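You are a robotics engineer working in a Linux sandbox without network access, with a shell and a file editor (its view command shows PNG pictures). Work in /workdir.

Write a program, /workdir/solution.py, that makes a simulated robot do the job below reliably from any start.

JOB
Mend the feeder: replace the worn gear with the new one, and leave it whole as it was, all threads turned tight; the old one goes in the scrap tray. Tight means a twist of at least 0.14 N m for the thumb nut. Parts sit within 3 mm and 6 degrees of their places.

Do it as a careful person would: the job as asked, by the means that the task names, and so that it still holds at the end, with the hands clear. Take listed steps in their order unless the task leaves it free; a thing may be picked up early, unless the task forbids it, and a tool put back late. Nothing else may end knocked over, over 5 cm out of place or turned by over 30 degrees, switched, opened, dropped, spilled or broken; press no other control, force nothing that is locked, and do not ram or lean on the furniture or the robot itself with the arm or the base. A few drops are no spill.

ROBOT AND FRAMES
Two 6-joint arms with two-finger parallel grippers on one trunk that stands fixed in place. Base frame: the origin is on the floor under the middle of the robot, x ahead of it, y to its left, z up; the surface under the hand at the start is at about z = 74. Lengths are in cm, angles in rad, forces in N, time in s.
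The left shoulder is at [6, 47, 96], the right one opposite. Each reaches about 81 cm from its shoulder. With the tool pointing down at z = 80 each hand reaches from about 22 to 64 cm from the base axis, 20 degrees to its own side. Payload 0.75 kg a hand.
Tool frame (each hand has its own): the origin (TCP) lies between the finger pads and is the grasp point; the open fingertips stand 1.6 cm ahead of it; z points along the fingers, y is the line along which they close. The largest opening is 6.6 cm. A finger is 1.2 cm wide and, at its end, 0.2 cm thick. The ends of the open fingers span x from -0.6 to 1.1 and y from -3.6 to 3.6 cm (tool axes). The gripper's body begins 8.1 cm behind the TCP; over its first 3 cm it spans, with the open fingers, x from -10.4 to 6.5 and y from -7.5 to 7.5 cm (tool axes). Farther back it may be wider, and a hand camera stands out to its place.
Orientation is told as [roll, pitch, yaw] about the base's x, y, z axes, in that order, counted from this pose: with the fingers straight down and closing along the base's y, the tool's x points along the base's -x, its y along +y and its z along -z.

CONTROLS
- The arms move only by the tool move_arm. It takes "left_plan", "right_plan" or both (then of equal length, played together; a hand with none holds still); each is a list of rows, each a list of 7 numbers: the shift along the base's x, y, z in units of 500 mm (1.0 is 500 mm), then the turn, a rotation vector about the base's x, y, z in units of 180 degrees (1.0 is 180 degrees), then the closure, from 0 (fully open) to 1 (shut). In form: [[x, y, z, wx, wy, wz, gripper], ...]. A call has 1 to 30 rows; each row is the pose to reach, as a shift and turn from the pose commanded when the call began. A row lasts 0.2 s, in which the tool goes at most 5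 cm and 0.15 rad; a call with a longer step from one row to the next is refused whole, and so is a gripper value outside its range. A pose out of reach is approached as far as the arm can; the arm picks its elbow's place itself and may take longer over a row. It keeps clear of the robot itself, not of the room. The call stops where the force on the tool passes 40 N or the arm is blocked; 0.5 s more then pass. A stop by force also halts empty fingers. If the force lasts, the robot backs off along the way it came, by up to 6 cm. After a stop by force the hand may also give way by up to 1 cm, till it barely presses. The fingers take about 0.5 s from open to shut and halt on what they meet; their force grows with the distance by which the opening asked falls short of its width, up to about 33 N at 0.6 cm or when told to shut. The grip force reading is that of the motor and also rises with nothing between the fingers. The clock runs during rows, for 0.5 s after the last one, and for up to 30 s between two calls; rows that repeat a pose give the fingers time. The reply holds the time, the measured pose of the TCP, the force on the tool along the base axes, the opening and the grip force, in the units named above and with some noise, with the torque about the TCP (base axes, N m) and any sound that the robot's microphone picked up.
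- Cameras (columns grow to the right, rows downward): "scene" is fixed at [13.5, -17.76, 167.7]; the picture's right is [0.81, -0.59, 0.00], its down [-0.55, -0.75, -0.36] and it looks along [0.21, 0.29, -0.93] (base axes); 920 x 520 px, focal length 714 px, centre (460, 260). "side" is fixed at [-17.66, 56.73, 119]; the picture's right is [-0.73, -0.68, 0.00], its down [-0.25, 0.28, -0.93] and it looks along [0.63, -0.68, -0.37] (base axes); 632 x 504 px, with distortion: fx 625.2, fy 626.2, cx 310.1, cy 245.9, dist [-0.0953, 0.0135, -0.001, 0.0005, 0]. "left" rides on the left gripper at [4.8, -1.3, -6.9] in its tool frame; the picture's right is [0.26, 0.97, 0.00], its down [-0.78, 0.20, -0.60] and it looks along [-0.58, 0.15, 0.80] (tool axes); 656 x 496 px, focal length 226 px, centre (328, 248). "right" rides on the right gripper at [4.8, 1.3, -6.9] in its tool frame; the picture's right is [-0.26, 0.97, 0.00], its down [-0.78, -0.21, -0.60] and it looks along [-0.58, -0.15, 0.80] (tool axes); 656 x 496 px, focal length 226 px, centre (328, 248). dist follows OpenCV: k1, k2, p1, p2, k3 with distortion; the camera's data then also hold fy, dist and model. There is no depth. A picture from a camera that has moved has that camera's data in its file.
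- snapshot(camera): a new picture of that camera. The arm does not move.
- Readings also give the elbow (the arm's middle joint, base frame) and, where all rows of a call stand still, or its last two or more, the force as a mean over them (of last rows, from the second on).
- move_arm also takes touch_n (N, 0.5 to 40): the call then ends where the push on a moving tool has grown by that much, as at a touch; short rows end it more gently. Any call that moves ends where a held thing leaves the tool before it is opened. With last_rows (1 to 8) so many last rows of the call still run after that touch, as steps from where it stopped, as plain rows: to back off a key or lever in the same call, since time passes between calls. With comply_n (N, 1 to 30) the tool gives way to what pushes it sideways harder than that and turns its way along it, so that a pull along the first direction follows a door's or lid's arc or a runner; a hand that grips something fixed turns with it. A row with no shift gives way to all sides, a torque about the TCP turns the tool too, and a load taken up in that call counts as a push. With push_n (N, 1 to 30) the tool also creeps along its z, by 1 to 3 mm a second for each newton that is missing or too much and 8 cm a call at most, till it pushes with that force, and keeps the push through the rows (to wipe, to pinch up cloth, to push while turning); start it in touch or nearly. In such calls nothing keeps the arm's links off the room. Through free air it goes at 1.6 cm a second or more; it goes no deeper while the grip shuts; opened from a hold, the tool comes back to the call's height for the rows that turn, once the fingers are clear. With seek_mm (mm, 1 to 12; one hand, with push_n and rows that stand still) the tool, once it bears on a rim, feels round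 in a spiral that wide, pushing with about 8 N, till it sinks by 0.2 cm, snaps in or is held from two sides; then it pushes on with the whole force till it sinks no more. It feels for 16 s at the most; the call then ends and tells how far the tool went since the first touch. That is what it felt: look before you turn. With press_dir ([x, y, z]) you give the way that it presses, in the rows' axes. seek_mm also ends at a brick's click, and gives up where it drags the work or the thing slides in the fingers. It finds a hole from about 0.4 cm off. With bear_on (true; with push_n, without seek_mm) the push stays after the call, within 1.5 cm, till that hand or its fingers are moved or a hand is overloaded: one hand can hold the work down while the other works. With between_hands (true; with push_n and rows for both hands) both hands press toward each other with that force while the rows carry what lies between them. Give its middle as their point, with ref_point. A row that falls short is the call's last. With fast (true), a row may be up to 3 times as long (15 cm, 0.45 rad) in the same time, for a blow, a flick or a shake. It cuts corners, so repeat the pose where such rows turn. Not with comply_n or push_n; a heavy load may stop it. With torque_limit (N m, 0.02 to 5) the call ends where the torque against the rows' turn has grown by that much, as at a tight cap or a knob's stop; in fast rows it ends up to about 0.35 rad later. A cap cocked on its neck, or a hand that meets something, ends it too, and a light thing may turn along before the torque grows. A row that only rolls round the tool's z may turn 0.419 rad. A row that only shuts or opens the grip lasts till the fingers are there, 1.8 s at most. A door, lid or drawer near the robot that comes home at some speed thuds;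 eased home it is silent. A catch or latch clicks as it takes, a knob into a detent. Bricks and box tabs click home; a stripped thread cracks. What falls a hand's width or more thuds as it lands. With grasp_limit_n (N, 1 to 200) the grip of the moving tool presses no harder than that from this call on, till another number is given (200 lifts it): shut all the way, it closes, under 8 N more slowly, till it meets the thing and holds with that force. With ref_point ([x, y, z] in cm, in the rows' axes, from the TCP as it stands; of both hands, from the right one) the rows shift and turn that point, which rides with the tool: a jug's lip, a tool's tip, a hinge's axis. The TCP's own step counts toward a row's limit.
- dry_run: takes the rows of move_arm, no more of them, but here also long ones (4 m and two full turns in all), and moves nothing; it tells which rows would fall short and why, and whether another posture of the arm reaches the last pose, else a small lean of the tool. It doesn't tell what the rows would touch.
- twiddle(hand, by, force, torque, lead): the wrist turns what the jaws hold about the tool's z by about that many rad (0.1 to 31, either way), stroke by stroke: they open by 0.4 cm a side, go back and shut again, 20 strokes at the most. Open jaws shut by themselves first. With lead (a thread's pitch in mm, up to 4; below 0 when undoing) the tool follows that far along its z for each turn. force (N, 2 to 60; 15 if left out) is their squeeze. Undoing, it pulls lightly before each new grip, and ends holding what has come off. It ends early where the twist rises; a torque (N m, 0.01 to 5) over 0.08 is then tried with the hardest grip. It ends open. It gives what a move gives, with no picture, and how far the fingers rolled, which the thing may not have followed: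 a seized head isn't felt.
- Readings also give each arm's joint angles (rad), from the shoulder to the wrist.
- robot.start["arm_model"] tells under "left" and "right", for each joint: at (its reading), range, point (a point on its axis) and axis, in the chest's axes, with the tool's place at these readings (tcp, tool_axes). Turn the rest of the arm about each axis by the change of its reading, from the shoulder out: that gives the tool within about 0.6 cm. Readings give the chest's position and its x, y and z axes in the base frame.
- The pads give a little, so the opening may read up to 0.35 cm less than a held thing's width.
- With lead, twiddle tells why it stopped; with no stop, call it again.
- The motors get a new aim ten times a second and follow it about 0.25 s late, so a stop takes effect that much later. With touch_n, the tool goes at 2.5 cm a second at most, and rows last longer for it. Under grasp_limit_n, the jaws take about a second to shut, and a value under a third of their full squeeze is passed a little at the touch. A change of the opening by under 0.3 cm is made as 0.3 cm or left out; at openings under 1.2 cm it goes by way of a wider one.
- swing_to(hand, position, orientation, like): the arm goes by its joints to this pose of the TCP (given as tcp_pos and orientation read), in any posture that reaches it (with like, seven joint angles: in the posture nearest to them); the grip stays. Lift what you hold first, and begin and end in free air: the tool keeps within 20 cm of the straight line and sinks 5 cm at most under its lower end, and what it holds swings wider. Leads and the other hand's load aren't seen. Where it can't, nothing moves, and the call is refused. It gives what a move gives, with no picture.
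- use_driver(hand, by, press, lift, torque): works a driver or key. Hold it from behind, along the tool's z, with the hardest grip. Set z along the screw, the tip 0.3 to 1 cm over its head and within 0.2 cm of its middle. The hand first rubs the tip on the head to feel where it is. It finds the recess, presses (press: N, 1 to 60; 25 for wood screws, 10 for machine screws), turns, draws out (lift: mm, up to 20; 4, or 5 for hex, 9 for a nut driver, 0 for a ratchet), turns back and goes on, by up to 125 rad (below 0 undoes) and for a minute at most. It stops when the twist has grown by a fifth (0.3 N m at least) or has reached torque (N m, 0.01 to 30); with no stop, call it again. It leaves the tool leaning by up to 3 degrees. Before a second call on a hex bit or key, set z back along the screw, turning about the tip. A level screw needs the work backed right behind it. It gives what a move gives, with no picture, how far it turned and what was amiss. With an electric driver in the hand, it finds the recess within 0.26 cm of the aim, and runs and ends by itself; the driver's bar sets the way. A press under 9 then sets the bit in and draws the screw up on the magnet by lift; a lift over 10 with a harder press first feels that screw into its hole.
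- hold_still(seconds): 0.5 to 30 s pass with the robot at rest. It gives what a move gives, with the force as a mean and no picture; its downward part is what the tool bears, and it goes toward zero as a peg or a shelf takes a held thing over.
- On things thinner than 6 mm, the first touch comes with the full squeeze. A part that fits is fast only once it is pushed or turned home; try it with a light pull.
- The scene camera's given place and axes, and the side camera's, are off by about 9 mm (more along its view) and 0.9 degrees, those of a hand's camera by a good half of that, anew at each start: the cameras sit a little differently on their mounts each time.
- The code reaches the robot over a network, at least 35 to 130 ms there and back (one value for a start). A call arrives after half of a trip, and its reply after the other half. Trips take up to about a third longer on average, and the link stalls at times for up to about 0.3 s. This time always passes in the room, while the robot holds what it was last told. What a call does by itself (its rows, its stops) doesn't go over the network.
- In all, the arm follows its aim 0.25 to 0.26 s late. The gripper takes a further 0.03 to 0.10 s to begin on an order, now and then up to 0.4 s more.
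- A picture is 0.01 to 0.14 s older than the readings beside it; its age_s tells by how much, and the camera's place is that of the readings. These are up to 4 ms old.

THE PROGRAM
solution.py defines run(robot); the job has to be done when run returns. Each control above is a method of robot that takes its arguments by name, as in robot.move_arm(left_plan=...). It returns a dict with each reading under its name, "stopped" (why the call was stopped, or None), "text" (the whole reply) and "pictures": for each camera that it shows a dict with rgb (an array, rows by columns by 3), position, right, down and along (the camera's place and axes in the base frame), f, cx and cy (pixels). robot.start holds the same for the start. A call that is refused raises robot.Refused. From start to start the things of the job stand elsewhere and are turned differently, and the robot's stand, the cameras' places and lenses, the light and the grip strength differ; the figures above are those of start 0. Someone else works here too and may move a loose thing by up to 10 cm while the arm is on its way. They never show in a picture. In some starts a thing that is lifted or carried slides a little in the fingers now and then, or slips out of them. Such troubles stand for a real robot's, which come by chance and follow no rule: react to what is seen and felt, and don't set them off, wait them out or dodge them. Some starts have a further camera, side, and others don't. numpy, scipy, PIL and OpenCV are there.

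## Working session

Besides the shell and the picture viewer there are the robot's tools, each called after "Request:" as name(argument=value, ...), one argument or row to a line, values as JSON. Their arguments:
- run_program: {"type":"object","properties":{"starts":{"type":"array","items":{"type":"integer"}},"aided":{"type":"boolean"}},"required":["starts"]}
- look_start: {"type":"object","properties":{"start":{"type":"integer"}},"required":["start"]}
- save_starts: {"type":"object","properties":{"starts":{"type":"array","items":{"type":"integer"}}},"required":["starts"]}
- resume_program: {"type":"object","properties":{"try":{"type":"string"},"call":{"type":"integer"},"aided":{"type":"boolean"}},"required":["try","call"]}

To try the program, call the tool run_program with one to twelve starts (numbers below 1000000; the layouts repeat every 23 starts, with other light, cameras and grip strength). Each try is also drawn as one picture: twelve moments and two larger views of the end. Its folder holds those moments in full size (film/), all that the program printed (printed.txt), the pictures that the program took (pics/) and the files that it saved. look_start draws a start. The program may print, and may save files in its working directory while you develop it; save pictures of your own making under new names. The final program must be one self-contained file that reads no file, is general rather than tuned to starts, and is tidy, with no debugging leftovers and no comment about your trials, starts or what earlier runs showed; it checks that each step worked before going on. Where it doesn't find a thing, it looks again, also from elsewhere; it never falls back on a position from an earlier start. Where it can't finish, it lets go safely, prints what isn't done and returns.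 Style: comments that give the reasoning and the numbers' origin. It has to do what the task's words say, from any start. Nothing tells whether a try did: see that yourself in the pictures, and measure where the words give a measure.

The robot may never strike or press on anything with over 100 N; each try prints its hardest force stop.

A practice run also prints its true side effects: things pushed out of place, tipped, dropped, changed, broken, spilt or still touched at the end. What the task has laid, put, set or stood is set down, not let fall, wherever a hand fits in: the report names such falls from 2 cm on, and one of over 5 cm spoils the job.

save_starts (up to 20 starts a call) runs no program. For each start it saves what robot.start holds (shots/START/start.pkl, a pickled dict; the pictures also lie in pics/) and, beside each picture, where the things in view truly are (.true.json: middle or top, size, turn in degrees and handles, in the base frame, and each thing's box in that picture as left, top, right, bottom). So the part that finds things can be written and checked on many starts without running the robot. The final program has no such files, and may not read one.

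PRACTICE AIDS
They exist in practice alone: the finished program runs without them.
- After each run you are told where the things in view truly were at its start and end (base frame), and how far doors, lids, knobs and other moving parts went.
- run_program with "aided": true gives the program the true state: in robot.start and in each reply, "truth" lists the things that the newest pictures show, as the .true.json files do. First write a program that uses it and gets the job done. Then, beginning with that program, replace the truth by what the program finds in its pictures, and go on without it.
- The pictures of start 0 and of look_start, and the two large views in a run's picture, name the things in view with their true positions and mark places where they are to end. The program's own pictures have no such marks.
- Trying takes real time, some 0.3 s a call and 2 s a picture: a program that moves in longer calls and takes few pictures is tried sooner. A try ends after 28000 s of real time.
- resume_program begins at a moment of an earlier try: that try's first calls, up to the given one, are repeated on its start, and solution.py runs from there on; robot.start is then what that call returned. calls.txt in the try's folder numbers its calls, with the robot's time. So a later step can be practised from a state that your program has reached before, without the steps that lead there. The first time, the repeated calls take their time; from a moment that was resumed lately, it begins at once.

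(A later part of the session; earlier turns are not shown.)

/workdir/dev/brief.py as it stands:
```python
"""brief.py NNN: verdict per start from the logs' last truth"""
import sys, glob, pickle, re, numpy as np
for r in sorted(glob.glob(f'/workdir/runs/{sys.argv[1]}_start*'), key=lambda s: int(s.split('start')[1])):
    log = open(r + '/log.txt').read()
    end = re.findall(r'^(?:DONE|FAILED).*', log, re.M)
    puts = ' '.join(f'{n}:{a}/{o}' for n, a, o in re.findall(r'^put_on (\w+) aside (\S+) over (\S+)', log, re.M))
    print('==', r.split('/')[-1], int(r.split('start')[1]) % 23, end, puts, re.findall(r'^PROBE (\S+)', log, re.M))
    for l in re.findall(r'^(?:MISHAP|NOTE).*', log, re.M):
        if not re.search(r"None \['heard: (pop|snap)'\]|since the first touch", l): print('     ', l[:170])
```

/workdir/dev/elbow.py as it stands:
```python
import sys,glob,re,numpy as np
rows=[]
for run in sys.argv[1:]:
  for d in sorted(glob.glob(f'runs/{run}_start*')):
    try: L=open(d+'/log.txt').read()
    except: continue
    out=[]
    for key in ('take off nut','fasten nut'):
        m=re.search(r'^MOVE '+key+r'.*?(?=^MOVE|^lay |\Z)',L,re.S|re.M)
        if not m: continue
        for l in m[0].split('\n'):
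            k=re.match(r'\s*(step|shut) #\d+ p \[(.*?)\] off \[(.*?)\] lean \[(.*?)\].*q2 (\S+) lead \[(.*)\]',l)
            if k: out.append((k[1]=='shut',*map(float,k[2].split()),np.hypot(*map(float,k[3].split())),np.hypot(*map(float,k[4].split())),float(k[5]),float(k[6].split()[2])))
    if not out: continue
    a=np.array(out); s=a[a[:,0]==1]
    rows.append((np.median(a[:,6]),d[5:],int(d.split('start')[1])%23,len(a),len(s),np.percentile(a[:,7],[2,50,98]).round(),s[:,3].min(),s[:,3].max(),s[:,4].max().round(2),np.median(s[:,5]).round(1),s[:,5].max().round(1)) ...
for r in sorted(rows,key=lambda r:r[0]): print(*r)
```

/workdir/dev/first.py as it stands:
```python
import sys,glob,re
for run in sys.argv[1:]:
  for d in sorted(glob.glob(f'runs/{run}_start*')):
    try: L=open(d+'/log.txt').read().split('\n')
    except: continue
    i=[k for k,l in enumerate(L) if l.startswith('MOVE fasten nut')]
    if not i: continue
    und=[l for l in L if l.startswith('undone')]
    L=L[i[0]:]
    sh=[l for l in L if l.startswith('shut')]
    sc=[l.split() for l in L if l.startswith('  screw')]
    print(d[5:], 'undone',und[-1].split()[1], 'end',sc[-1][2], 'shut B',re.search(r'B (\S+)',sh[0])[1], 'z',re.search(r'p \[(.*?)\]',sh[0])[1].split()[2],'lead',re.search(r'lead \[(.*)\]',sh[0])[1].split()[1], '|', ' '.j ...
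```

```bash
cd /workdir; python3 dev/brief.py 041; python3 dev/elbow.py 041; python3 dev/first.py 041; grep -h WORKER runs/041*/log.txt; grep -n "MOVE fasten nut" -A50 runs/041_start1125/log.txt | cut -c1-170
```

```text
== 041_start1125 21 ['DONE #683'] new:0.14/-0.07 cover:0.05/-0.05 nut:0.14/-0.21 wheel:0.08/0.04 ['0.27']
== 041_start1148 21 ['DONE #662'] new:0.08/-0.10 cover:0.09/-0.04 nut:0.09/-0.06 wheel:0.07/0.02 ['0.19']
== 041_start1151 1 ['DONE #674'] new:0.09/-0.11 cover:0.07/-0.01 nut:0.27/0.14 wheel:0.07/-0.00 ['0.20']
      MISHAP the feed wheel is not where it was #591
== 041_start1174 1 ['DONE #716'] new:0.03/2.69 new:0.07/-0.11 cover:0.04/-0.03 nut:0.17/-0.18 wheel:0.05/-0.01 ['0.14', '0.23']
      MISHAP the thumb nut has given way when tried #603
0.44 041_start1125 21 146 15 [-28.  -6.  21.] 8.32 8.93 0.14 2.0 2.7
0.45 041_start1151 1 132 15 [-24. -10.  14.] 8.33 9.06 0.14 3.3 3.7
0.46 041_start1174 1 156 15 [-27. -10.  14.] 8.26 8.97 0.15 3.5 4.0
0.47 041_start1148 21 124 15 [-33. -12.  14.] 8.19 9.16 0.19 2.7 3.3
041_start1125 undone 39.8 end 1.89 shut B 2.6 z 8.84 lead -15 | 8.81(3.1) 8.79(1.0) 8.81(1.6) 8.76(5.1) 8.75(2.0) 8.71(6.1)
041_start1148 undone 39.8 end 1.85 shut B -3.2 z 8.89 lead -30 | 8.84(5.3) 8.83(6.0) 8.81(1.8) 8.78(4.1) 8.77(2.7) 8.76(3.8)
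041_start1151 undone 39.8 end 2.20 shut B -2.6 z 8.87 lead -39 | 8.83(6.1) 8.79(3.7) 8.73(4.7) 8.68(6.7) 8.66(6.1) 8.67(5.4)
041_start1174 undone 39.8 end 1.21 shut B -0.8 z 8.82 lead -39 | 8.78(6.7) 8.72(8.5) 8.68(3.9) 8.63(3.1) 8.61(5.3) 8.55(7.6)
WORKER left [('left', 61.9, True), ('right', 68.0, False)]
WORKER left [('left', 62.1, True), ('right', 66.0, False)]
WORKER left [('left', 62.3, True), ('right', 74.0, False)]
WORKER left [('left', 62.3, True), ('right', 74.8, False)]
529:MOVE fasten nut #426
530-fixed left 6 0.98 274 [0.02 0.01 0.02] [ 0.11 -0.26 -0.02]
531-PIC k038_nut_reach_for
532-   step #431 p [ 0.04 -3.17 11.3 ] off [0.03 0.13] lean [-1.9  2.5] B -0.1 F [ 4 -4] tw -0.06 w 3.25 q2 0.46 lead [  4  -5 -21   0   9   2]
533-   step #432 p [-0.07 -3.08 10.58] off [-0.08  0.22] lean [-1.3  1.9] B 2.4 F [-11  12] tw -0.10 w 3.25 q2 0.45 lead [  4 -15  -8   2  -6   1]
534-fixed left 6 0.99 296 [-0.02 -0.02 -0.01] [ 0.15 -0.22 -0.12]
535-PIC k039_nut_reach_for
536-   step #436 p [-0.01 -3.33 10.53] off [-0.03 -0.03] lean [-1.5  2.4] B 2.3 F [1 0] tw -0.09 w 3.25 q2 0.45 lead [  2 -10  -6  -1  -2   8]
537-   step #437 p [ 0.01 -3.37 10.13] off [-0.01 -0.07] lean [-1.4  2.5] B 1.3 F [ 2 -2] tw -0.05 w 3.25 q2 0.46 lead [  3 -10  -8  -4   2   9]
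538-   step #438 p [-0.1  -3.24  9.71] off [-0.11  0.06] lean [-1.1  2. ] B 1.8 F [-7  8] tw -0.07 w 3.25 q2 0.46 lead [  2 -12  -8  -4  -3   2]
539-   step #439 p [-0.07 -3.25  9.31] off [-0.09  0.05] lean [-1.1  1.9] B 2.7 F [-8  9] tw -0.04 w 3.25 q2 0.46 lead [  2 -15  -6  -4  -6   2]
540-   step #440 p [ 0.09 -3.43  9.24] off [ 0.08 -0.13] lean [-1.5  2.3] B 3.2 F [ 2 -1] tw 0.02 w 3.25 q2 0.46 lead [ 2 -9 -7 -4  1  0]
541-   step #441 p [-0.04 -3.29  8.46] off [-0.05  0.01] lean [-1.2  1.9] B -0.3 F [ 5 -6] tw 0.05 w 3.25 q2 0.48 lead [  2  -8 -27  -5  17  -1]
542-   step #442 p [-0.05 -3.06  8.77] off [-0.07  0.24] lean [-1.1  1.4] B -4.3 F [ 1 -1] tw 0.07 w 3.25 q2 0.48 lead [  3 -36 -22  -1   4  -1]
543-   step #443 p [ 0.16 -3.36  9.37] off [ 0.15 -0.06] lean [-1.7  2.2] B -4.6 F [ 11 -12] tw -0.02 w 3.25 q2 0.46 lead [  2 -36  -8   1   0  -3]
544-   step #444 p [ 0.14 -3.38  9.3 ] off [ 0.12 -0.08] lean [-1.7  2.3] B 1.7 F [ 3 -2] tw 0.11 w 3.25 q2 0.46 lead [  2 -10  -8   0   3  -1]
545-   step #445 p [-0.01 -3.25  8.9 ] off [-0.02  0.05] lean [-1.3  1.9] B 2.3 F [-6  7] tw -0.05 w 3.25 q2 0.47 lead [  2  -8 -18   1   7  -1]
546-shut #446 p [ 0.02 -3.16  8.84] off [0.   0.14] lean [-1.1  1.7] B 2.6 F [-6  7] tw -0.06 w 2.04 q2 0.46 lead [  4 -15  -6   1  -3  -2]
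547-   step #447 p [ 0.07 -3.21  8.81] off [ 0.05 -0.05] lean [-1.2  1.9] B 6.6 F [ 6 -5] tw -0.03 w 2.04 q2 0.47 lead [  4 -11  -9  -1   1   0]
548-  screw #448 38.77 tw 0.15 over 0.00 w 2.07 B 3.1 z 8.81
549-  screw #449 37.77 tw 0.09 over -0.03 w 2.07 B 1.0 z 8.79
550-  screw #450 36.77 tw 0.08 over -0.01 w 2.04 B 1.6 z 8.81
551-  screw #451 35.77 tw 0.11 over 0.01 w 2.07 B 5.1 z 8.76
552-  screw #452 34.77 tw 0.10 over 0.00 w 2.07 B 2.0 z 8.75
553-  screw #453 34.07 tw 0.13 over 0.03 w 2.04 B 6.1 z 8.71
554-   step #458 p [ 0.21 -3.38  9.69] off [ 0.2  -0.08] lean [-1.4  2.1] B 2.5 F [-8  9] tw -0.10 w 3.25 q2 0.41 lead [  0 -35  20   1 -23   3]
555-   step #459 p [-0.09 -3.2   8.25] off [-0.11  0.1 ] lean [-0.5  1.3] B 1.2 F [-10  11] tw -0.03 w 3.25 q2 0.43 lead [  0 -21   4   0 -13  -1]
556-   step #460 p [-0.01 -3.26  8.58] off [-0.03  0.04] lean [-0.7  1.5] B -0.3 F [-6  6] tw 0.08 w 3.25 q2 0.42 lead [  1 -39  11  -1 -16  -1]
557-   step #461 p [-0.09 -3.2   8.32] off [-0.1  0.1] lean [-0.6  1.3] B -2.6 F [-4  3] tw 0.01 w 3.25 q2 0.43 lead [  0 -44   4   1 -12  -4]
558-   step #462 p [-0.01 -3.26  8.49] off [-0.02  0.04] lean [-0.8  1.6] B -2.9 F [ 4 -5] tw 0.07 w 3.25 q2 0.43 lead [  1 -48   3  -1  -8  -3]
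559-   step #463 p [ 0.1  -3.36  8.91] off [ 0.08 -0.06] lean [-1.1  2. ] B -3.8 F [ 12 -13] tw 0.00 w 3.25 q2 0.43 lead [  1 -49   9  -1  -8  -3]
560-shut #464 p [ 0.11 -3.3   8.93] off [ 0.09 -0.  ] lean [-1.1  1.9] B -2.8 F [-4  5] tw -0.02 w 2.07 q2 0.43 lead [  1 -48   8   0  -9  -3]
561-   step #465 p [ 0.13 -3.33  8.9 ] off [ 0.03 -0.03] lean [-1.2  1.9] B 8.0 F [ 8 -8] tw -0.01 w 2.07 q2 0.43 lead [  1 -12   8   1  -8  -3]
562-  screw #466 33.07 tw 0.08 over -0.03 w 2.1 B 4.2 z 8.88
563-  screw #467 32.07 tw 0.09 over -0.01 w 2.07 B 5.8 z 8.84
564-  screw #468 31.07 tw 0.09 over -0.00 w 2.07 B 5.2 z 8.79
565-  screw #469 30.07 tw 0.08 over -0.01 w 2.1 B 5.3 z 8.76
566-  screw #470 29.07 tw 0.09 over -0.00 w 2.07 B 4.9 z 8.73
567-  screw #471 28.36 tw 0.14 over 0.05 w 2.07 B 5.4 z 8.69
568-   step #476 p [ 0.15 -3.21  8.52] off [0.13 0.09] lean [-0.6  1.5] B -1.8 F [ 8 -9] tw -0.11 w 3.16 q2 0.39 lead [  1 -42  13   4  -9   2]
569-   step #477 p [ 0.   -3.2   8.47] off [-0.01  0.1 ] lean [-0.2  1.5] B -3.6 F [ 7 -8] tw -0.05 w 3.16 q2 0.40 lead [  1 -48  14   3 -10   0]
570-   step #478 p [-0.03 -3.24  8.66] off [-0.05  0.06] lean [-0.3  1.7] B -3.6 F [ 11 -12] tw 0.00 w 3.16 q2 0.41 lead [  1 -45   3   2  -4  -3]
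571-   step #479 p [ 0.01 -3.27  8.8 ] off [-0.01  0.03] lean [-0.6  2. ] B -3.8 F [ 11 -14] tw 0.09 w 3.16 q2 0.43 lead [  2 -37 -16   0   9  -3]
572-shut #480 p [ 0.05 -3.18  8.86] off [0.04 0.12] lean [-0.5  1.9] B -2.2 F [ 8 -8] tw 0.10 w 2.07 q2 0.43 lead [  4 -35 -17   0   8  -2]
573-   step #481 p [ 0.05 -3.18  8.85] off [-0.01 -0.  ] lean [-0.6  2. ] B 0.7 F [-5  4] tw 0.06 w 2.07 q2 0.44 lead [  3  -6 -28   1  14  -1]
574-   step #482 p [ 0.05 -3.18  8.85] off [-0.01 -0.  ] lean [-0.6  2. ] B 1.1 F [-3  3] tw 0.06 w 2.07 q2 0.44 lead [  3  -6 -25   1  11  -2]
575-   step #483 p [ 0.05 -3.19  8.85] off [-0.01 -0.01] lean [-0.6  2. ] B 3.0 F [2 0] tw 0.09 w 2.07 q2 0.44 lead [  3  -6 -23   1   9  -2]
576-   step #484 p [ 0.06 -3.19  8.85] off [ 0.   -0.01] lean [-0.6  2. ] B 3.3 F [ 4 -3] tw 0.10 w 2.07 q2 0.44 lead [  3  -5 -21   1   6  -2]
577-   step #485 p [ 0.06 -3.19  8.84] off [ 0.   -0.01] lean [-0.6  2. ] B 4.8 F [ 7 -6] tw 0.10 w 2.07 q2 0.44 lead [  3  -5 -19   0   4  -2]
578-   step #486 p [ 0.06 -3.19  8.85] off [ 0.01 -0.01] lean [-0.7  1.9] B 6.8 F [ 7 -7] tw 0.10 w 2.07 q2 0.44 lead [  3  -4 -16   2   2  -2]
579-  screw #487 27.36 tw 0.13 over 0.04 w 2.07 B 5.2 z 8.80
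```

```bash
cd /workdir; for s in 1125 1148 1151 1174; do grep -o "q2 [0-9.]*" runs/041_start$s/log.txt | sort | head -1; done; grep -n "given way" -B48 -A45 runs/041_start1174/log.txt | cut -c1-150 | grep -v "^.*PIC\|fixed"
```

```text
q2 0.38
q2 0.42
q2 0.41
q2 0.42
635-   step #555 p [ 0.05 -3.34  8.45] off [0.01 0.03] lean [-2.5  2.9] B 4.0 F [ 8 -6] tw 0.06 w 2.05 q2 0.47 lead [  4 -12 -11   3   2  -2]
636-   step #556 p [ 0.05 -3.34  8.45] off [0.01 0.03] lean [-2.5  2.9] B 5.6 F [10 -8] tw 0.09 w 2.05 q2 0.47 lead [  4 -11 -10   4   0  -2]
637-  screw #557 5.26 tw 0.12 over 0.02 w 2.05 B 1.7 z 8.44
638-  screw #558 5.01 tw 0.07 over -0.03 w 2.05 B 4.7 z 8.42
639-  screw #559 4.76 tw 0.14 over 0.05 w 2.05 B 4.4 z 8.41
640-  screw #560 4.51 tw 0.13 over 0.03 w 2.05 B 4.7 z 8.40
641-  screw #561 4.26 tw 0.09 over 0.00 w 2.05 B 4.9 z 8.39
642-  screw #562 4.01 tw 0.09 over 0.00 w 2.05 B 3.0 z 8.38
643-  screw #563 3.76 tw 0.12 over 0.03 w 2.05 B 4.5 z 8.37
644-  screw #564 3.51 tw 0.08 over -0.01 w 2.05 B 5.8 z 8.38
645-  screw #565 3.26 tw 0.09 over -0.00 w 2.05 B 4.2 z 8.37
646-  screw #566 3.01 tw 0.10 over 0.01 w 2.05 B 3.1 z 8.36
647-  screw #567 2.76 tw 0.07 over -0.02 w 2.05 B 2.4 z 8.34
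648-  screw #568 2.51 tw 0.22 over 0.13 w 2.05 B 3.7 z 8.33
649-  screw #569 2.41 tw 0.27 over 0.18 w 2.05 B 4.7 z 8.32
650-  screw #570 2.31 tw 0.29 over 0.20 w 2.05 B 3.5 z 8.33
651-  screw #571 2.21 tw 0.27 over 0.18 w 2.05 B 3.4 z 8.33
652-  screw #572 2.11 tw 0.31 over 0.21 w 2.05 B 3.4 z 8.31
653-  screw #573 2.01 tw 0.35 over 0.25 w 2.05 B 4.2 z 8.30
654-   step #576 p [-0.1  -3.17  8.53] off [-0.07  0.02] lean [-1.8  2.7] B -1.8 F [-4  5] tw -0.00 w 3.27 q2 0.46 lead [  0 -41   2  -1 -11   3]
655-   step #577 p [-0.15 -3.14  8.56] off [-0.11  0.06] lean [-1.7  2.6] B -4.0 F [ 2 -1] tw -0.05 w 3.27 q2 0.46 lead [  0 -47   0  -2 -10   3]
656-   step #578 p [-0.   -3.14  8.98] off [0.04 0.05] lean [-2.2  2.6] B -3.6 F [ 7 -6] tw -0.02 w 3.27 q2 0.45 lead [  0 -51   7   2 -12   4]
657-   step #579 p [-0.08 -3.16  9.26] off [-0.04  0.04] lean [-2.   2.7] B -4.4 F [ 2 -2] tw 0.02 w 3.27 q2 0.45 lead [  0 -53   6   0 -13   4]
658-   step #580 p [ 0.11 -3.36 10.21] off [ 0.15 -0.16] lean [-2.8  3.5] B -4.3 F [ 13 -12] tw -0.02 w 3.27 q2 0.45 lead [  0 -43   2  -1  -4   3]
661-sits nut 1.60 53 [0.02 0.01 0.03]
662-      TRUE nut [ 0.   -3.3   8.01] est-true [0.01 0.   0.02] yaw -178.00 tilt 0 est tilt 0.52
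663-   step #583 p [ 0.18 -3.28 10.08] off [0.2  0.02] lean [-2.5  3.8] B 2.9 F [0 0] tw 0.07 w 3.27 q2 0.48 lead [  5  -2 -20  -2   9  -2]
664-   step #584 p [ 0.06 -3.2   9.56] off [0.08 0.1 ] lean [-2.1  3.4] B 2.5 F [-7  5] tw 0.04 w 3.27 q2 0.48 lead [  6  -6 -19  -1   8   1]
665-   step #585 p [-0.06 -3.11  8.97] off [-0.04  0.19] lean [-1.4  2.8] B 1.9 F [-12  12] tw -0.06 w 3.27 q2 0.45 lead [  6 -27  12   1 -18   3]
666-   step #586 p [-0.19 -3.09  8.03] off [-0.17  0.21] lean [-1.   2.5] B 2.1 F [-12  12] tw -0.07 w 3.27 q2 0.47 lead [  6 -18  -1   1 -11   3]
667-   step #587 p [-0.23 -3.26  8.07] off [-0.21  0.04] lean [-1.2  2.6] B -1.3 F [-4  6] tw -0.07 w 3.27 q2 0.46 lead [  5 -38   0  -1 -13   1]
668-   step #588 p [-0.08 -3.4   8.06] off [-0.06 -0.1 ] lean [-1.9  2.8] B -4.7 F [ 14 -13] tw -0.06 w 3.27 q2 0.48 lead [  4 -36 -15  -2   6   0]
669-   step #589 p [-0.25 -3.27  8.12] off [-0.23  0.03] lean [-1.4  2.5] B -2.8 F [0 1] tw -0.05 w 3.27 q2 0.47 lead [  4 -42 -12  -6  -2   0]
670-   step #590 p [ 0.06 -3.35  8.93] off [ 0.08 -0.05] lean [-2.2  2.7] B -2.4 F [ 6 -5] tw -0.04 w 3.27 q2 0.44 lead [  4 -46  14  -2 -18   2]
671-   step #591 p [ 0.09 -3.27  8.39] off [0.12 0.03] lean [-2.3  2.5] B 2.1 F [ 2 -2] tw -0.06 w 3.27 q2 0.47 lead [  4  -5 -13   2   4   0]
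672-shut #592 p [ 0.12 -3.27  8.26] off [0.14 0.03] lean [-2.3  2.5] B 3.4 F [-7  7] tw -0.01 w 2.09 q2 0.47 lead [ 4 -9 -7  2  2  1]
673-  screw #593 1.96 tw 0.25 over 0.16 w 2.09 B 5.0 z 8.25
674-  screw #594 1.91 tw 0.23 over 0.14 w 2.09 B 5.4 z 8.24
675-  screw #595 1.86 tw 0.25 over 0.15 w 2.09 B 3.6 z 8.24
676-  screw #596 1.81 tw 0.23 over 0.14 w 2.05 B 6.9 z 8.22
677-PROBE 0.14
678-   step #599 p [ 0.1  -3.21  8.35] off [-0.07  0.14] lean [-2.1  2.2] B -4.5 F [ 14 -13] tw -0.01 w 3.27 q2 0.44 lead [ -1 -40  -5   3  -2   1]
679-   step #600 p [ 0.18 -3.37  8.83] off [ 0.   -0.02] lean [-2.5  2.8] B -3.7 F [ 13 -13] tw 0.01 w 3.27 q2 0.45 lead [ -1 -37 -12   2   5   1]
680-   step #601 p [ 0.   -3.22  8.89] off [-0.17  0.13] lean [-1.9  2.4] B -5.3 F [-2  1] tw 0.03 w 3.27 q2 0.44 lead [ -1 -46  -5   1  -6   1]
681-   step #602 p [ 0.12 -3.33  9.44] off [-0.05  0.03] lean [-2.2  2.7] B -3.9 F [-1  2] tw 0.00 w 3.27 q2 0.42 lead [  0 -56  18   0 -21   2]
682-   step #603 p [ 0.22 -3.4  10.09] off [ 0.05 -0.05] lean [-2.9  3.2] B -3.3 F [ 6 -5] tw 0.07 w 3.27 q2 0.45 lead [ -1 -42  -3   1  -5   1]
683:MISHAP the thumb nut has given way when tried #603
684-MOVE get clear of nut #603
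685-   step #604 p [ 0.1  -3.31 10.19] off [-0.12  0.1 ] lean [-2.5  2.9] B -3.5 F [ 2 -2] tw 0.05 w 3.27 q2 0.44 lead [ -1 -53   6   0 -16   1]
686-   step #605 p [ 0.31 -3.5  10.94] off [ 0.08 -0.1 ] lean [-3.5  3.7] B -3.5 F [ 12 -10] tw 0.04 w 3.27 q2 0.45 lead [ -1 -43  -3   1  -3   2]
687-   step #606 p [ 0.32 -3.5  11.27] off [ 0.1 -0.1] lean [-3.7  3.9] B -3.9 F [ 15 -12] tw 0.01 w 3.27 q2 0.46 lead [ -1 -35 -14   0   6   2]
690-sits nut 1.53 44 [0.03 0.01 0.05]
691-      TRUE nut [ 0.   -3.3   8.01] est-true [0.01 0.01 0.04] yaw -179.00 tilt 0 est tilt 0.31
692-MOVE fasten nut #611
695-   step #616 p [ 0.2  -3.34 11.37] off [ 0.22 -0.04] lean [-3.6  3.2] B 0.9 F [ 4 -3] tw -0.04 w 3.27 q2 0.47 lead [  2  -2 -30   2  16   3]
696-   step #617 p [ 0.11 -3.27 11.07] off [0.13 0.03] lean [-3.2  2.9] B 2.3 F [ 1 -2] tw -0.04 w 3.27 q2 0.47 lead [  2  -2 -23   4  10   3]
697-   step #618 p [-0.04 -3.23 10.4 ] off [-0.01  0.07] lean [-2.6  2.6] B 2.7 F [-9  7] tw -0.02 w 3.27 q2 0.46 lead [  2  -7 -18   4   4   2]
698-   step #619 p [-0.11 -3.24 10.09] off [-0.09  0.06] lean [-2.2  2.6] B 2.7 F [-8  7] tw -0.03 w 3.27 q2 0.46 lead [  3  -9 -15   0  -1   3]
701-   step #623 p [-0.17 -3.13  8.48] off [-0.15  0.17] lean [-1.6  1.6] B 1.7 F [2 0] tw -0.02 w 3.27 q2 0.46 lead [ 2 -7 -6  2  3  3]
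702-   step #624 p [-0.23 -3.09  8.07] off [-0.21  0.21] lean [-1.3  1.5] B 5.7 F [ 8 -6] tw -0.08 w 3.27 q2 0.46 lead [  2 -11 -12   1   1   3]
703-   step #625 p [-0.2  -3.15  8.25] off [-0.18  0.15] lean [-1.4  1.6] B -1.9 F [-4  4] tw -0.07 w 3.27 q2 0.45 lead [  2 -40  -1   0 -10   3]
704-   step #626 p [-0.11 -3.31  8.31] off [-0.09 -0.01] lean [-1.7  2. ] B -3.5 F [ 6 -6] tw -0.00 w 3.27 q2 0.45 lead [  2 -44   3  -2 -10   3]
705-   step #627 p [-0.05 -3.32  8.62] off [-0.03 -0.02] lean [-1.8  2. ] B -2.5 F [-3  3] tw -0.04 w 3.27 q2 0.43 lead [  2 -49  18  -2 -21   3]
706-shut #628 p [ 0.08 -3.23  8.63] off [0.1  0.07] lean [-2.   2.1] B -2.1 F [ 8 -7] tw -0.04 w 2.05 q2 0.44 lead [  4 -44   8   0 -13   3]
707-   step #629 p [ 0.1  -3.21  8.62] off [0.02 0.02] lean [-2.2  2.1] B 8.4 F [ 7 -5] tw -0.15 w 2.05 q2 0.45 lead [ 4 -7 -2  1 -7  3]
708-  screw #630 1.56 tw 0.25 over 0.16 w 2.05 B 4.7 z 8.57
709-  screw #631 1.46 tw 0.27 over 0.18 w 2.05 B 5.8 z 8.55
710-  screw #632 1.36 tw 0.38 over 0.29 w 2.05 B 6.6 z 8.54
711-  screw #633 1.26 tw 0.32 over 0.23 w 2.05 B 6.2 z 8.55
712-   step #636 p [ 0.07 -3.48  9.03] off [ 0.02 -0.03] lean [-2.2  2.6] B -1.6 F [-6  6] tw 0.06 w 3.15 q2 0.43 lead [ -1 -44  16   1 -20   3]
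713-   step #637 p [ 0.12 -3.53  9.08] off [ 0.06 -0.08] lean [-2.3  2.8] B -4.2 F [ 13 -13] tw 0.00 w 3.15 q2 0.44 lead [  0 -44   4  -1  -4   3]
714-   step #638 p [-0.02 -3.43  9.22] off [-0.07  0.02] lean [-2.1  2.6] B -4.5 F [ 6 -6] tw 0.00 w 3.15 q2 0.45 lead [ -1 -48   1  -2  -5   3]
715-   step #639 p [ 0.07 -3.53  9.96] off [ 0.02 -0.08] lean [-2.6  3.1] B -3.1 F [ 13 -11] tw 0.02 w 3.15 q2 0.45 lead [ -1 -42  -2  -2  -1   2]
716-   step #640 p [ 0.01 -3.48 10.14] off [-0.04 -0.02] lean [-2.6  3.1] B -3.3 F [ 11 -11] tw 0.03 w 3.15 q2 0.47 lead [ -1 -32 -22  -4  11   3]
719-sits nut 1.58 49 [0.04 0.01 0.05]
720-      TRUE nut [ 0.   -3.3   8.01] est-true [0.02 0.01 0.04] yaw -179.00 tilt 0 est tilt 0.45
721-   step #644 p [ 0.02 -3.35 10.49] off [ 0.04 -0.05] lean [-2.6  2.8] B 2.0 F [-9  8] tw 0.01 w 3.15 q2 0.46 lead [ -1 -15  -9  -2  -6  -1]
722-   step #645 p [ 0.16 -3.44 10.31] off [ 0.18 -0.14] lean [-3.   3.1] B 1.9 F [ 4 -3] tw -0.03 w 3.15 q2 0.47 lead [ -1  -7 -17  -1   9   2]
723-   step #646 p [-0.08 -3.13  9.74] off [-0.06  0.17] lean [-2.1  2.1] B 2.1 F [-12  11] tw -0.08 w 3.15 q2 0.46 lead [  0 -18  -5   2  -8   1]
724-   step #647 p [ 0.19 -3.34  9.7 ] off [ 0.21 -0.04] lean [-2.9  2.7] B 2.3 F [ 1 -1] tw -0.06 w 3.15 q2 0.47 lead [ 0 -7 -9  4  4  1]
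725-   step #648 p [-0.15 -3.19  8.98] off [-0.13  0.11] lean [-1.7  2. ] B 2.3 F [-9  8] tw -0.01 w 3.15 q2 0.46 lead [  0 -17  -3   2  -8   2]
726-   step #649 p [-0.03 -3.24  8.71] off [-0.01  0.06] lean [-1.9  2.3] B 2.1 F [-3  3] tw -0.02 w 3.15 q2 0.47 lead [  1 -12  -5   1  -6   3]
727-   step #650 p [-0.08 -3.24  8.41] off [-0.06  0.06] lean [-1.8  2.1] B 2.1 F [-6  6] tw -0.01 w 3.15 q2 0.46 lead [  0 -17   1   3 -11   2]
728-shut #651 p [ 0.12 -3.25  8.39] off [0.14 0.05] lean [-2.   2.4] B 2.3 F [-3  3] tw -0.01 w 2.09 q2 0.46 lead [  3 -18   2   2  -5   2]
```

```bash
cd /workdir; cat src/10_geometry.py src/20_models.py
```

```text
"""Mend the feeder: exchange its worn gear for the new one, and put the worn one in the scrap tray.

The feed wheel (a push fit), the thumb nut and the cover come off in that order and are laid on
the bench. The worn gear goes in the tray, the new one on the shaft, and the rest back on in reverse.

Things are found by fitting the outlines of simple solids to pictures: the scene camera's for the
layout, a hand's for each grasp and each pin. The arms' readings are some millimetres and degrees
off, so each hand also learns its errors from the feeder and from its own fingers in these pictures.

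`Job.to_do` derives the next step from what is known to be where. Each step checks its own result;
after a mishap the part is sought afresh, and the work goes on from whatever state is found.
Lengths are in cm, angles in rad, forces in N.
"""
import copy
import re
from collections import Counter, namedtuple
from contextlib import suppress
from functools import partial
from itertools import product
from operator import attrgetter, itemgetter

import cv2
import numpy as np
from scipy.ndimage import distance_transform_edt
from scipy.spatial import ConvexHull
from scipy.spatial.transform import Rotation

DEG = np.pi / 180
UP = np.array([0.0, 0.0, 1.0])


# ---------------------------------------------------------------- geometry

def turn(vector):
    return Rotation.from_rotvec(np.array(vector, float)).as_matrix()


def length(vector):
    return float(np.linalg.norm(vector))


def unit(vector):
    return np.asarray(vector, float) / max(length(vector), 1e-9)


def beyond(vector, band):
    """What is left of a vector when it is shortened by `band`."""
    return unit(vector) * max(length(vector) - band, 0)


def wrap(angle, period=2 * np.pi):
    return (angle + period / 2) % period - period / 2


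def turn_onto(a, b):
    """The least rotation that takes direction a to direction b."""
    axis = np.cross(a, b) + [0, 1e-8, 0]
    return turn(unit(axis) * np.arctan2(length(axis), np.dot(a, b)))


class Pose:
    """A rigid placement. A twist is (shift, rotation vector about the pose's own origin)."""

    def __init__(self, p=(0, 0, 0), R=np.eye(3)):
        self.p, self.R = np.array(p, float), np.array(R, float)

    def __matmul__(self, other):
        if isinstance(other, Pose):
            return Pose(self.R @ other.p + self.p, self.R @ other.R)
        return np.asarray(other, float) @ self.R.T + self.p

    def inv(self):
        return Pose(-self.R.T @ self.p, self.R.T)

    def plus(self, twist):
        return Pose(self.p + twist[:3], turn(twist[3:]) @ self.R)

    def minus(self, other):
        return np.r_[self.p - other.p, Rotation.from_matrix(self.R @ other.R.T).as_rotvec()]

    def shifted(self, shift):
        return Pose(self.p + shift, self.R)

    def turned(self, R, point):
        """Rotated by R about a point that is given in the pose's own frame."""
        return Pose(self @ point - R @ self.R @ point, R @ self.R)

    @property
    def yaw(self):
        return np.arctan2(-self.R[0, 1], self.R[1, 1])

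    @property
    def tilt(self):
        return np.arccos(np.clip(self.R[2, 2], -1, 1))


def angle_between(a, b):
    return np.arccos(np.clip(unit(a) @ unit(b), -1, 1))


def upright(p, yaw=0.0):
    return Pose(p, turn(UP * yaw))


def turns(span, step):
    return [upright([0, 0, 0], angle * DEG) for angle in range(0, span, step)]


TOOL_DOWN = np.diag([-1.0, 1.0, -1.0])     # the pose from which orientations are counted


def pointing_down(p, yaw=0.0):
    return Pose(p, turn(UP * yaw) @ TOOL_DOWN)


class Solid:
    """A convex piece of one stuff. Only outlines of pieces that are `sharp` are fitted."""

    def __init__(self, stuff, points, sharp=True):
        self.stuff, self.points, self.sharp = stuff, np.array(points, float), sharp
        faces = ConvexHull(self.points).equations
        self.faces = faces[np.unique(faces.round(4), axis=0, return_index=True)[1]]

    def entry(self, origin, rays):
        """How far along each ray the piece is met; inf where it is missed."""
        slope = rays @ self.faces[:, :3].T
        slope[slope == 0] = 1e-12
        t = -(self.faces[:, :3] @ origin + self.faces[:, 3]) / slope
        near = np.where(slope < 0, t, -np.inf).max(1)
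        far = np.where(slope > 0, t, np.inf).min(1)
        return np.where((near < far) & (near > 0), near, np.inf)

    def gap(self, points):
        """How far the nearest of these points is from the piece, at least."""
        return (points @ self.faces[:, :3].T + self.faces[:, 3]).max(1).min()


class Ring:
    """A rim that shows within an outline, on a face that looks up (1) or down (-1). It may have twelve lobes."""

    def __init__(self, radius, z, y=0.0, lobes=0.0, looks=1):
        self.centre, self.radius, self.lobes, self.looks = np.array([0.0, y, z]), radius, lobes, looks

    def points(self, count, lobed):
        a = np.linspace(0, 2 * np.pi, count, endpoint=False)
        radii = self.radius + lobed * self.lobes * np.cos(12 * a)
        return self.centre + radii[:, None] * np.c_[np.cos(a), np.sin(a), 0 * a]


def box(x, y, z, chamfer=0.0):
    """Corners of a box; x, y, z are ranges, or half sizes where they are single numbers."""
    spans = [(-s, s) if np.isscalar(s) else s for s in (x, y, z)]
    points = []
    for ends in np.ndindex(2, 2, 2):
        corner = np.array([span[end] for span, end in zip(spans, ends)], float)
        inward = chamfer * (1 - 2 * np.array(ends))
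        points += [corner + inward * (1 - axis) for axis in np.eye(3)] if chamfer else [corner]
    return points


def lathe(profile, x=0.0, y=0.0, sides=24):
    """Corners of a round piece with a profile of (radius, z); the facets straddle the circle."""
    a = np.arange(sides) * 2 * np.pi / sides
    grow = 1 + (np.pi / sides) ** 2 / 3
    return np.concatenate([np.c_[x + grow * r * np.cos(a), y + grow * r * np.sin(a), np.full(sides, z)]
                           for r, z in profile])


# ---------------------------------------------------------------- the things
# Sizes are in cm, measured in close pictures. Each body has its origin in the middle of its foot.
# The feeder's origin is on its shaft; the stud for the nut is on its -y side.

BENCH = 74.0
FLOOR = 0.4     # of the tray and of the dish, over the bench
POST = 3.3      # from the shaft to the two posts that bear the cover
TIP = 1.6       # the fingertips stand this far ahead of the TCP

FRAME = [Solid('blue', box(3.2, 3.2, (0, 2.1), 0.27)),
         Solid('blue', box(1.17, 5.41, (0, 0.41))),
         Solid('motor', box(2.0, 2.0, (2.1, 4.4), 0.2), sharp=False),
         Solid('red', box(2.285, 4.185, (4.4, 4.99), 0.125)),
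         Solid('red', lathe([(0.56, 5), (0.56, 7.19)], y=POST, sides=16)),
         Solid('red', lathe([(0.56, 5), (0.56, 7.19)], y=-POST, sides=16)),
         Solid('lever', box((-4.49, 1.5), (2.06, 2.64), (5.15, 5.5))),
         Solid('idler', lathe([(0.65, 5.2), (0.65, 6.3)], y=1.9, sides=12), sharp=False),
         Solid('tube', box((1.2, 3.6), (0.7, 1.5), (5.0, 5.9)), sharp=False),
         Solid('steel', lathe([(0.25, 5.0), (0.25, 9.15), (0.1, 9.45)], sides=12), sharp=False),
         Solid('steel', lathe([(0.24, 7.2), (0.24, 8.77), (0.1, 8.97)], y=-POST, sides=12), sharp=False),
         Solid('steel', lathe([(0.24, 7.2), (0.24, 7.7), (0.1, 7.9)], y=POST, sides=12), sharp=False)]

MODEL = dict(
    wheel=[Solid('white', lathe([(1.55, 0), (1.55, 0.9)])),
           Solid('white', lathe([(1.46, 0.9), (1.46, 1.42), (1.28, 1.6)])), Ring(1.46, 1.42),
           Ring(1.53, 0, lobes=0.07, looks=-1)] + 3 * [Ring(0.29, 0, looks=-1)],    # the bore tells most
    nut=[Solid('metal', lathe([(0.65, 0), (0.65, 0.42)])),
         Solid('metal', lathe([(1.06, 0.42), (1.06, 1.4)])), Ring(0.345, 1.4), Ring(1.015, 1.4, lobes=0.05),
         Ring(0.345, 0, looks=-1), Ring(0.63, 0, looks=-1), Ring(1.015, 0.42, lobes=0.05, looks=-1)],
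    cover=[Solid('yellow', box(1.7, 4.2, (0, 0.8)))] + [Ring(0.295, 0.8, y) for y in (-POST, 0, POST)],
    worn=[Solid('iron', lathe([(1.015, 0), (1.015, 0.88)])), Solid('iron', lathe([(0.795, 0.88), (0.795, 1.98)]))],
    new=[Solid('brass', lathe([(1.0, 0.05), (1.0, 0.88)])),
         Solid('brass', lathe([(0.795, 0.88), (0.795, 1.95), (0.765, 2.0)])), Ring(0.344, 2.0), Ring(0.765, 2.0),
         Ring(0.344, 0, looks=-1)],
    tray=[Solid('red', box(5, 5, (0, FLOOR)))]
    + [Solid('red', box((4.6, 5), 5, (0, 2.2)) @ turn(UP * k * np.pi / 2)) for k in range(4)])

# seat: where the part's foot belongs on the feeder. entry: the tip of the pin that it goes on.
# rests: the height at which it lies when merely put on. tips: the fingertips' height over its foot.
# width: what the fingers read on it. opening: room for them round it, short of the feeder's pieces.
Part = namedtuple('Part', 'title seat entry rests tips width opening')
PARTS = dict(wheel=Part('feed wheel', (0, 0, 8.4), 9.45, 8.5, 0.3, 3.07, 4.4),
             nut=Part('thumb nut', (0, -POST, 8.0), 8.97, 8.5, 0.5, 2.05, 3.2),
             cover=Part('cover', (0, 0, 7.2), 9.45, 7.2, 0.15, 3.32, 4.8),
             worn=Part('worn gear', (0, 0, 5.0), 9.45, 5.0, 1.3, 1.48, 2.6),
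             new=Part('new gear', (0, 0, 5.0), 9.45, 5.0, 1.3, 1.48, 2.8))


def solids(model):
    return [piece for piece in model if isinstance(piece, Solid)]


def middle_of(model):
    return np.mean([piece.points.mean(0) for piece in solids(model)], axis=0)


def radius_of(model):
    return np.linalg.norm(model[0].points[:, :2], axis=1).max()


# The tilts, in degrees, at which a fallen part can rest. A gear lies on its teeth or sinks 13 degrees onto its hub;
# the nut can also lean on the rims of its boss and its knob.
FALLEN = dict(wheel=(90, 180), nut=(46, 90, 180), worn=(96, 180), new=(96, 180))


# Log brightness of the grey parts against the bench's, in scene pictures, with 0.15 or so to spare.
SHADES = dict(wheel=(0.05, np.inf), nut=(-0.7, np.inf), worn=(-np.inf, -0.35))


def lowest(name, pose):
    return min((pose @ piece.points)[:, 2].min() for piece in solids(MODEL[name]))


def grounded(name, R):
    """A part in this attitude that touches the ground, with its middle over the origin."""
    return Pose(-R @ middle_of(MODEL[name]) * [1, 1, 0] - UP * lowest(name, Pose(R=R)), R)


def resting(name, tilt, heading):
    return grounded(name, turn(UP * heading) @ turn([0, tilt, 0]))


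def fingers(opening):
    """Both fingers in the tool frame: the wedge at each tip, and the bulge behind it."""
    h, pieces = opening / 2, []
    for side in (1, -1):
        tip = [(x, h + y, TIP) for x in (-0.164, 0.825) for y in (0.002, 0.169)]
        back = [(-1.068, h + 0.245, -1), (1.52, h + 0.169, -1), (1.349, h + 1.303, -1), (-1.068, h + 1.303, -1)]
        rest = back + [(x, h + y, -5) for x in (-2.5, 2.4) for y in (0.3, 3.6)] + [(1.8, h + 3.0, -2.6)]
        pieces += [Solid('finger', np.array(tip + back) * [1, side, 1]),
                   Solid('finger', np.array(rest) * [1, side, 1], sharp=False)]
    return pieces


def gripper_points(opening):
    """Points on what may strike things: the fingers' backs, the camera, and the gripper body's face."""
    points = [(x, y, -8.1) for x in np.linspace(-10.4, 6.5, 12) for y in np.linspace(-7.5, 7.5, 11)]
    points += [(x, y, -5.4) for x in (3, 5, 7) for y in np.linspace(-3.3, 3.3, 5)]
    for back in np.linspace(0, 7, 11):
        y = opening / 2 + np.interp(back, [0, 2.6, 4.2, 6.6], [0.17, 1.3, 3.0, 3.6])
        points += [(0.3 + x * (0.5 + 0.3 * back), side * y, TIP - back) for x in (-1, 0, 1) for side in (-1, 1)]
    return np.array(points)
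```

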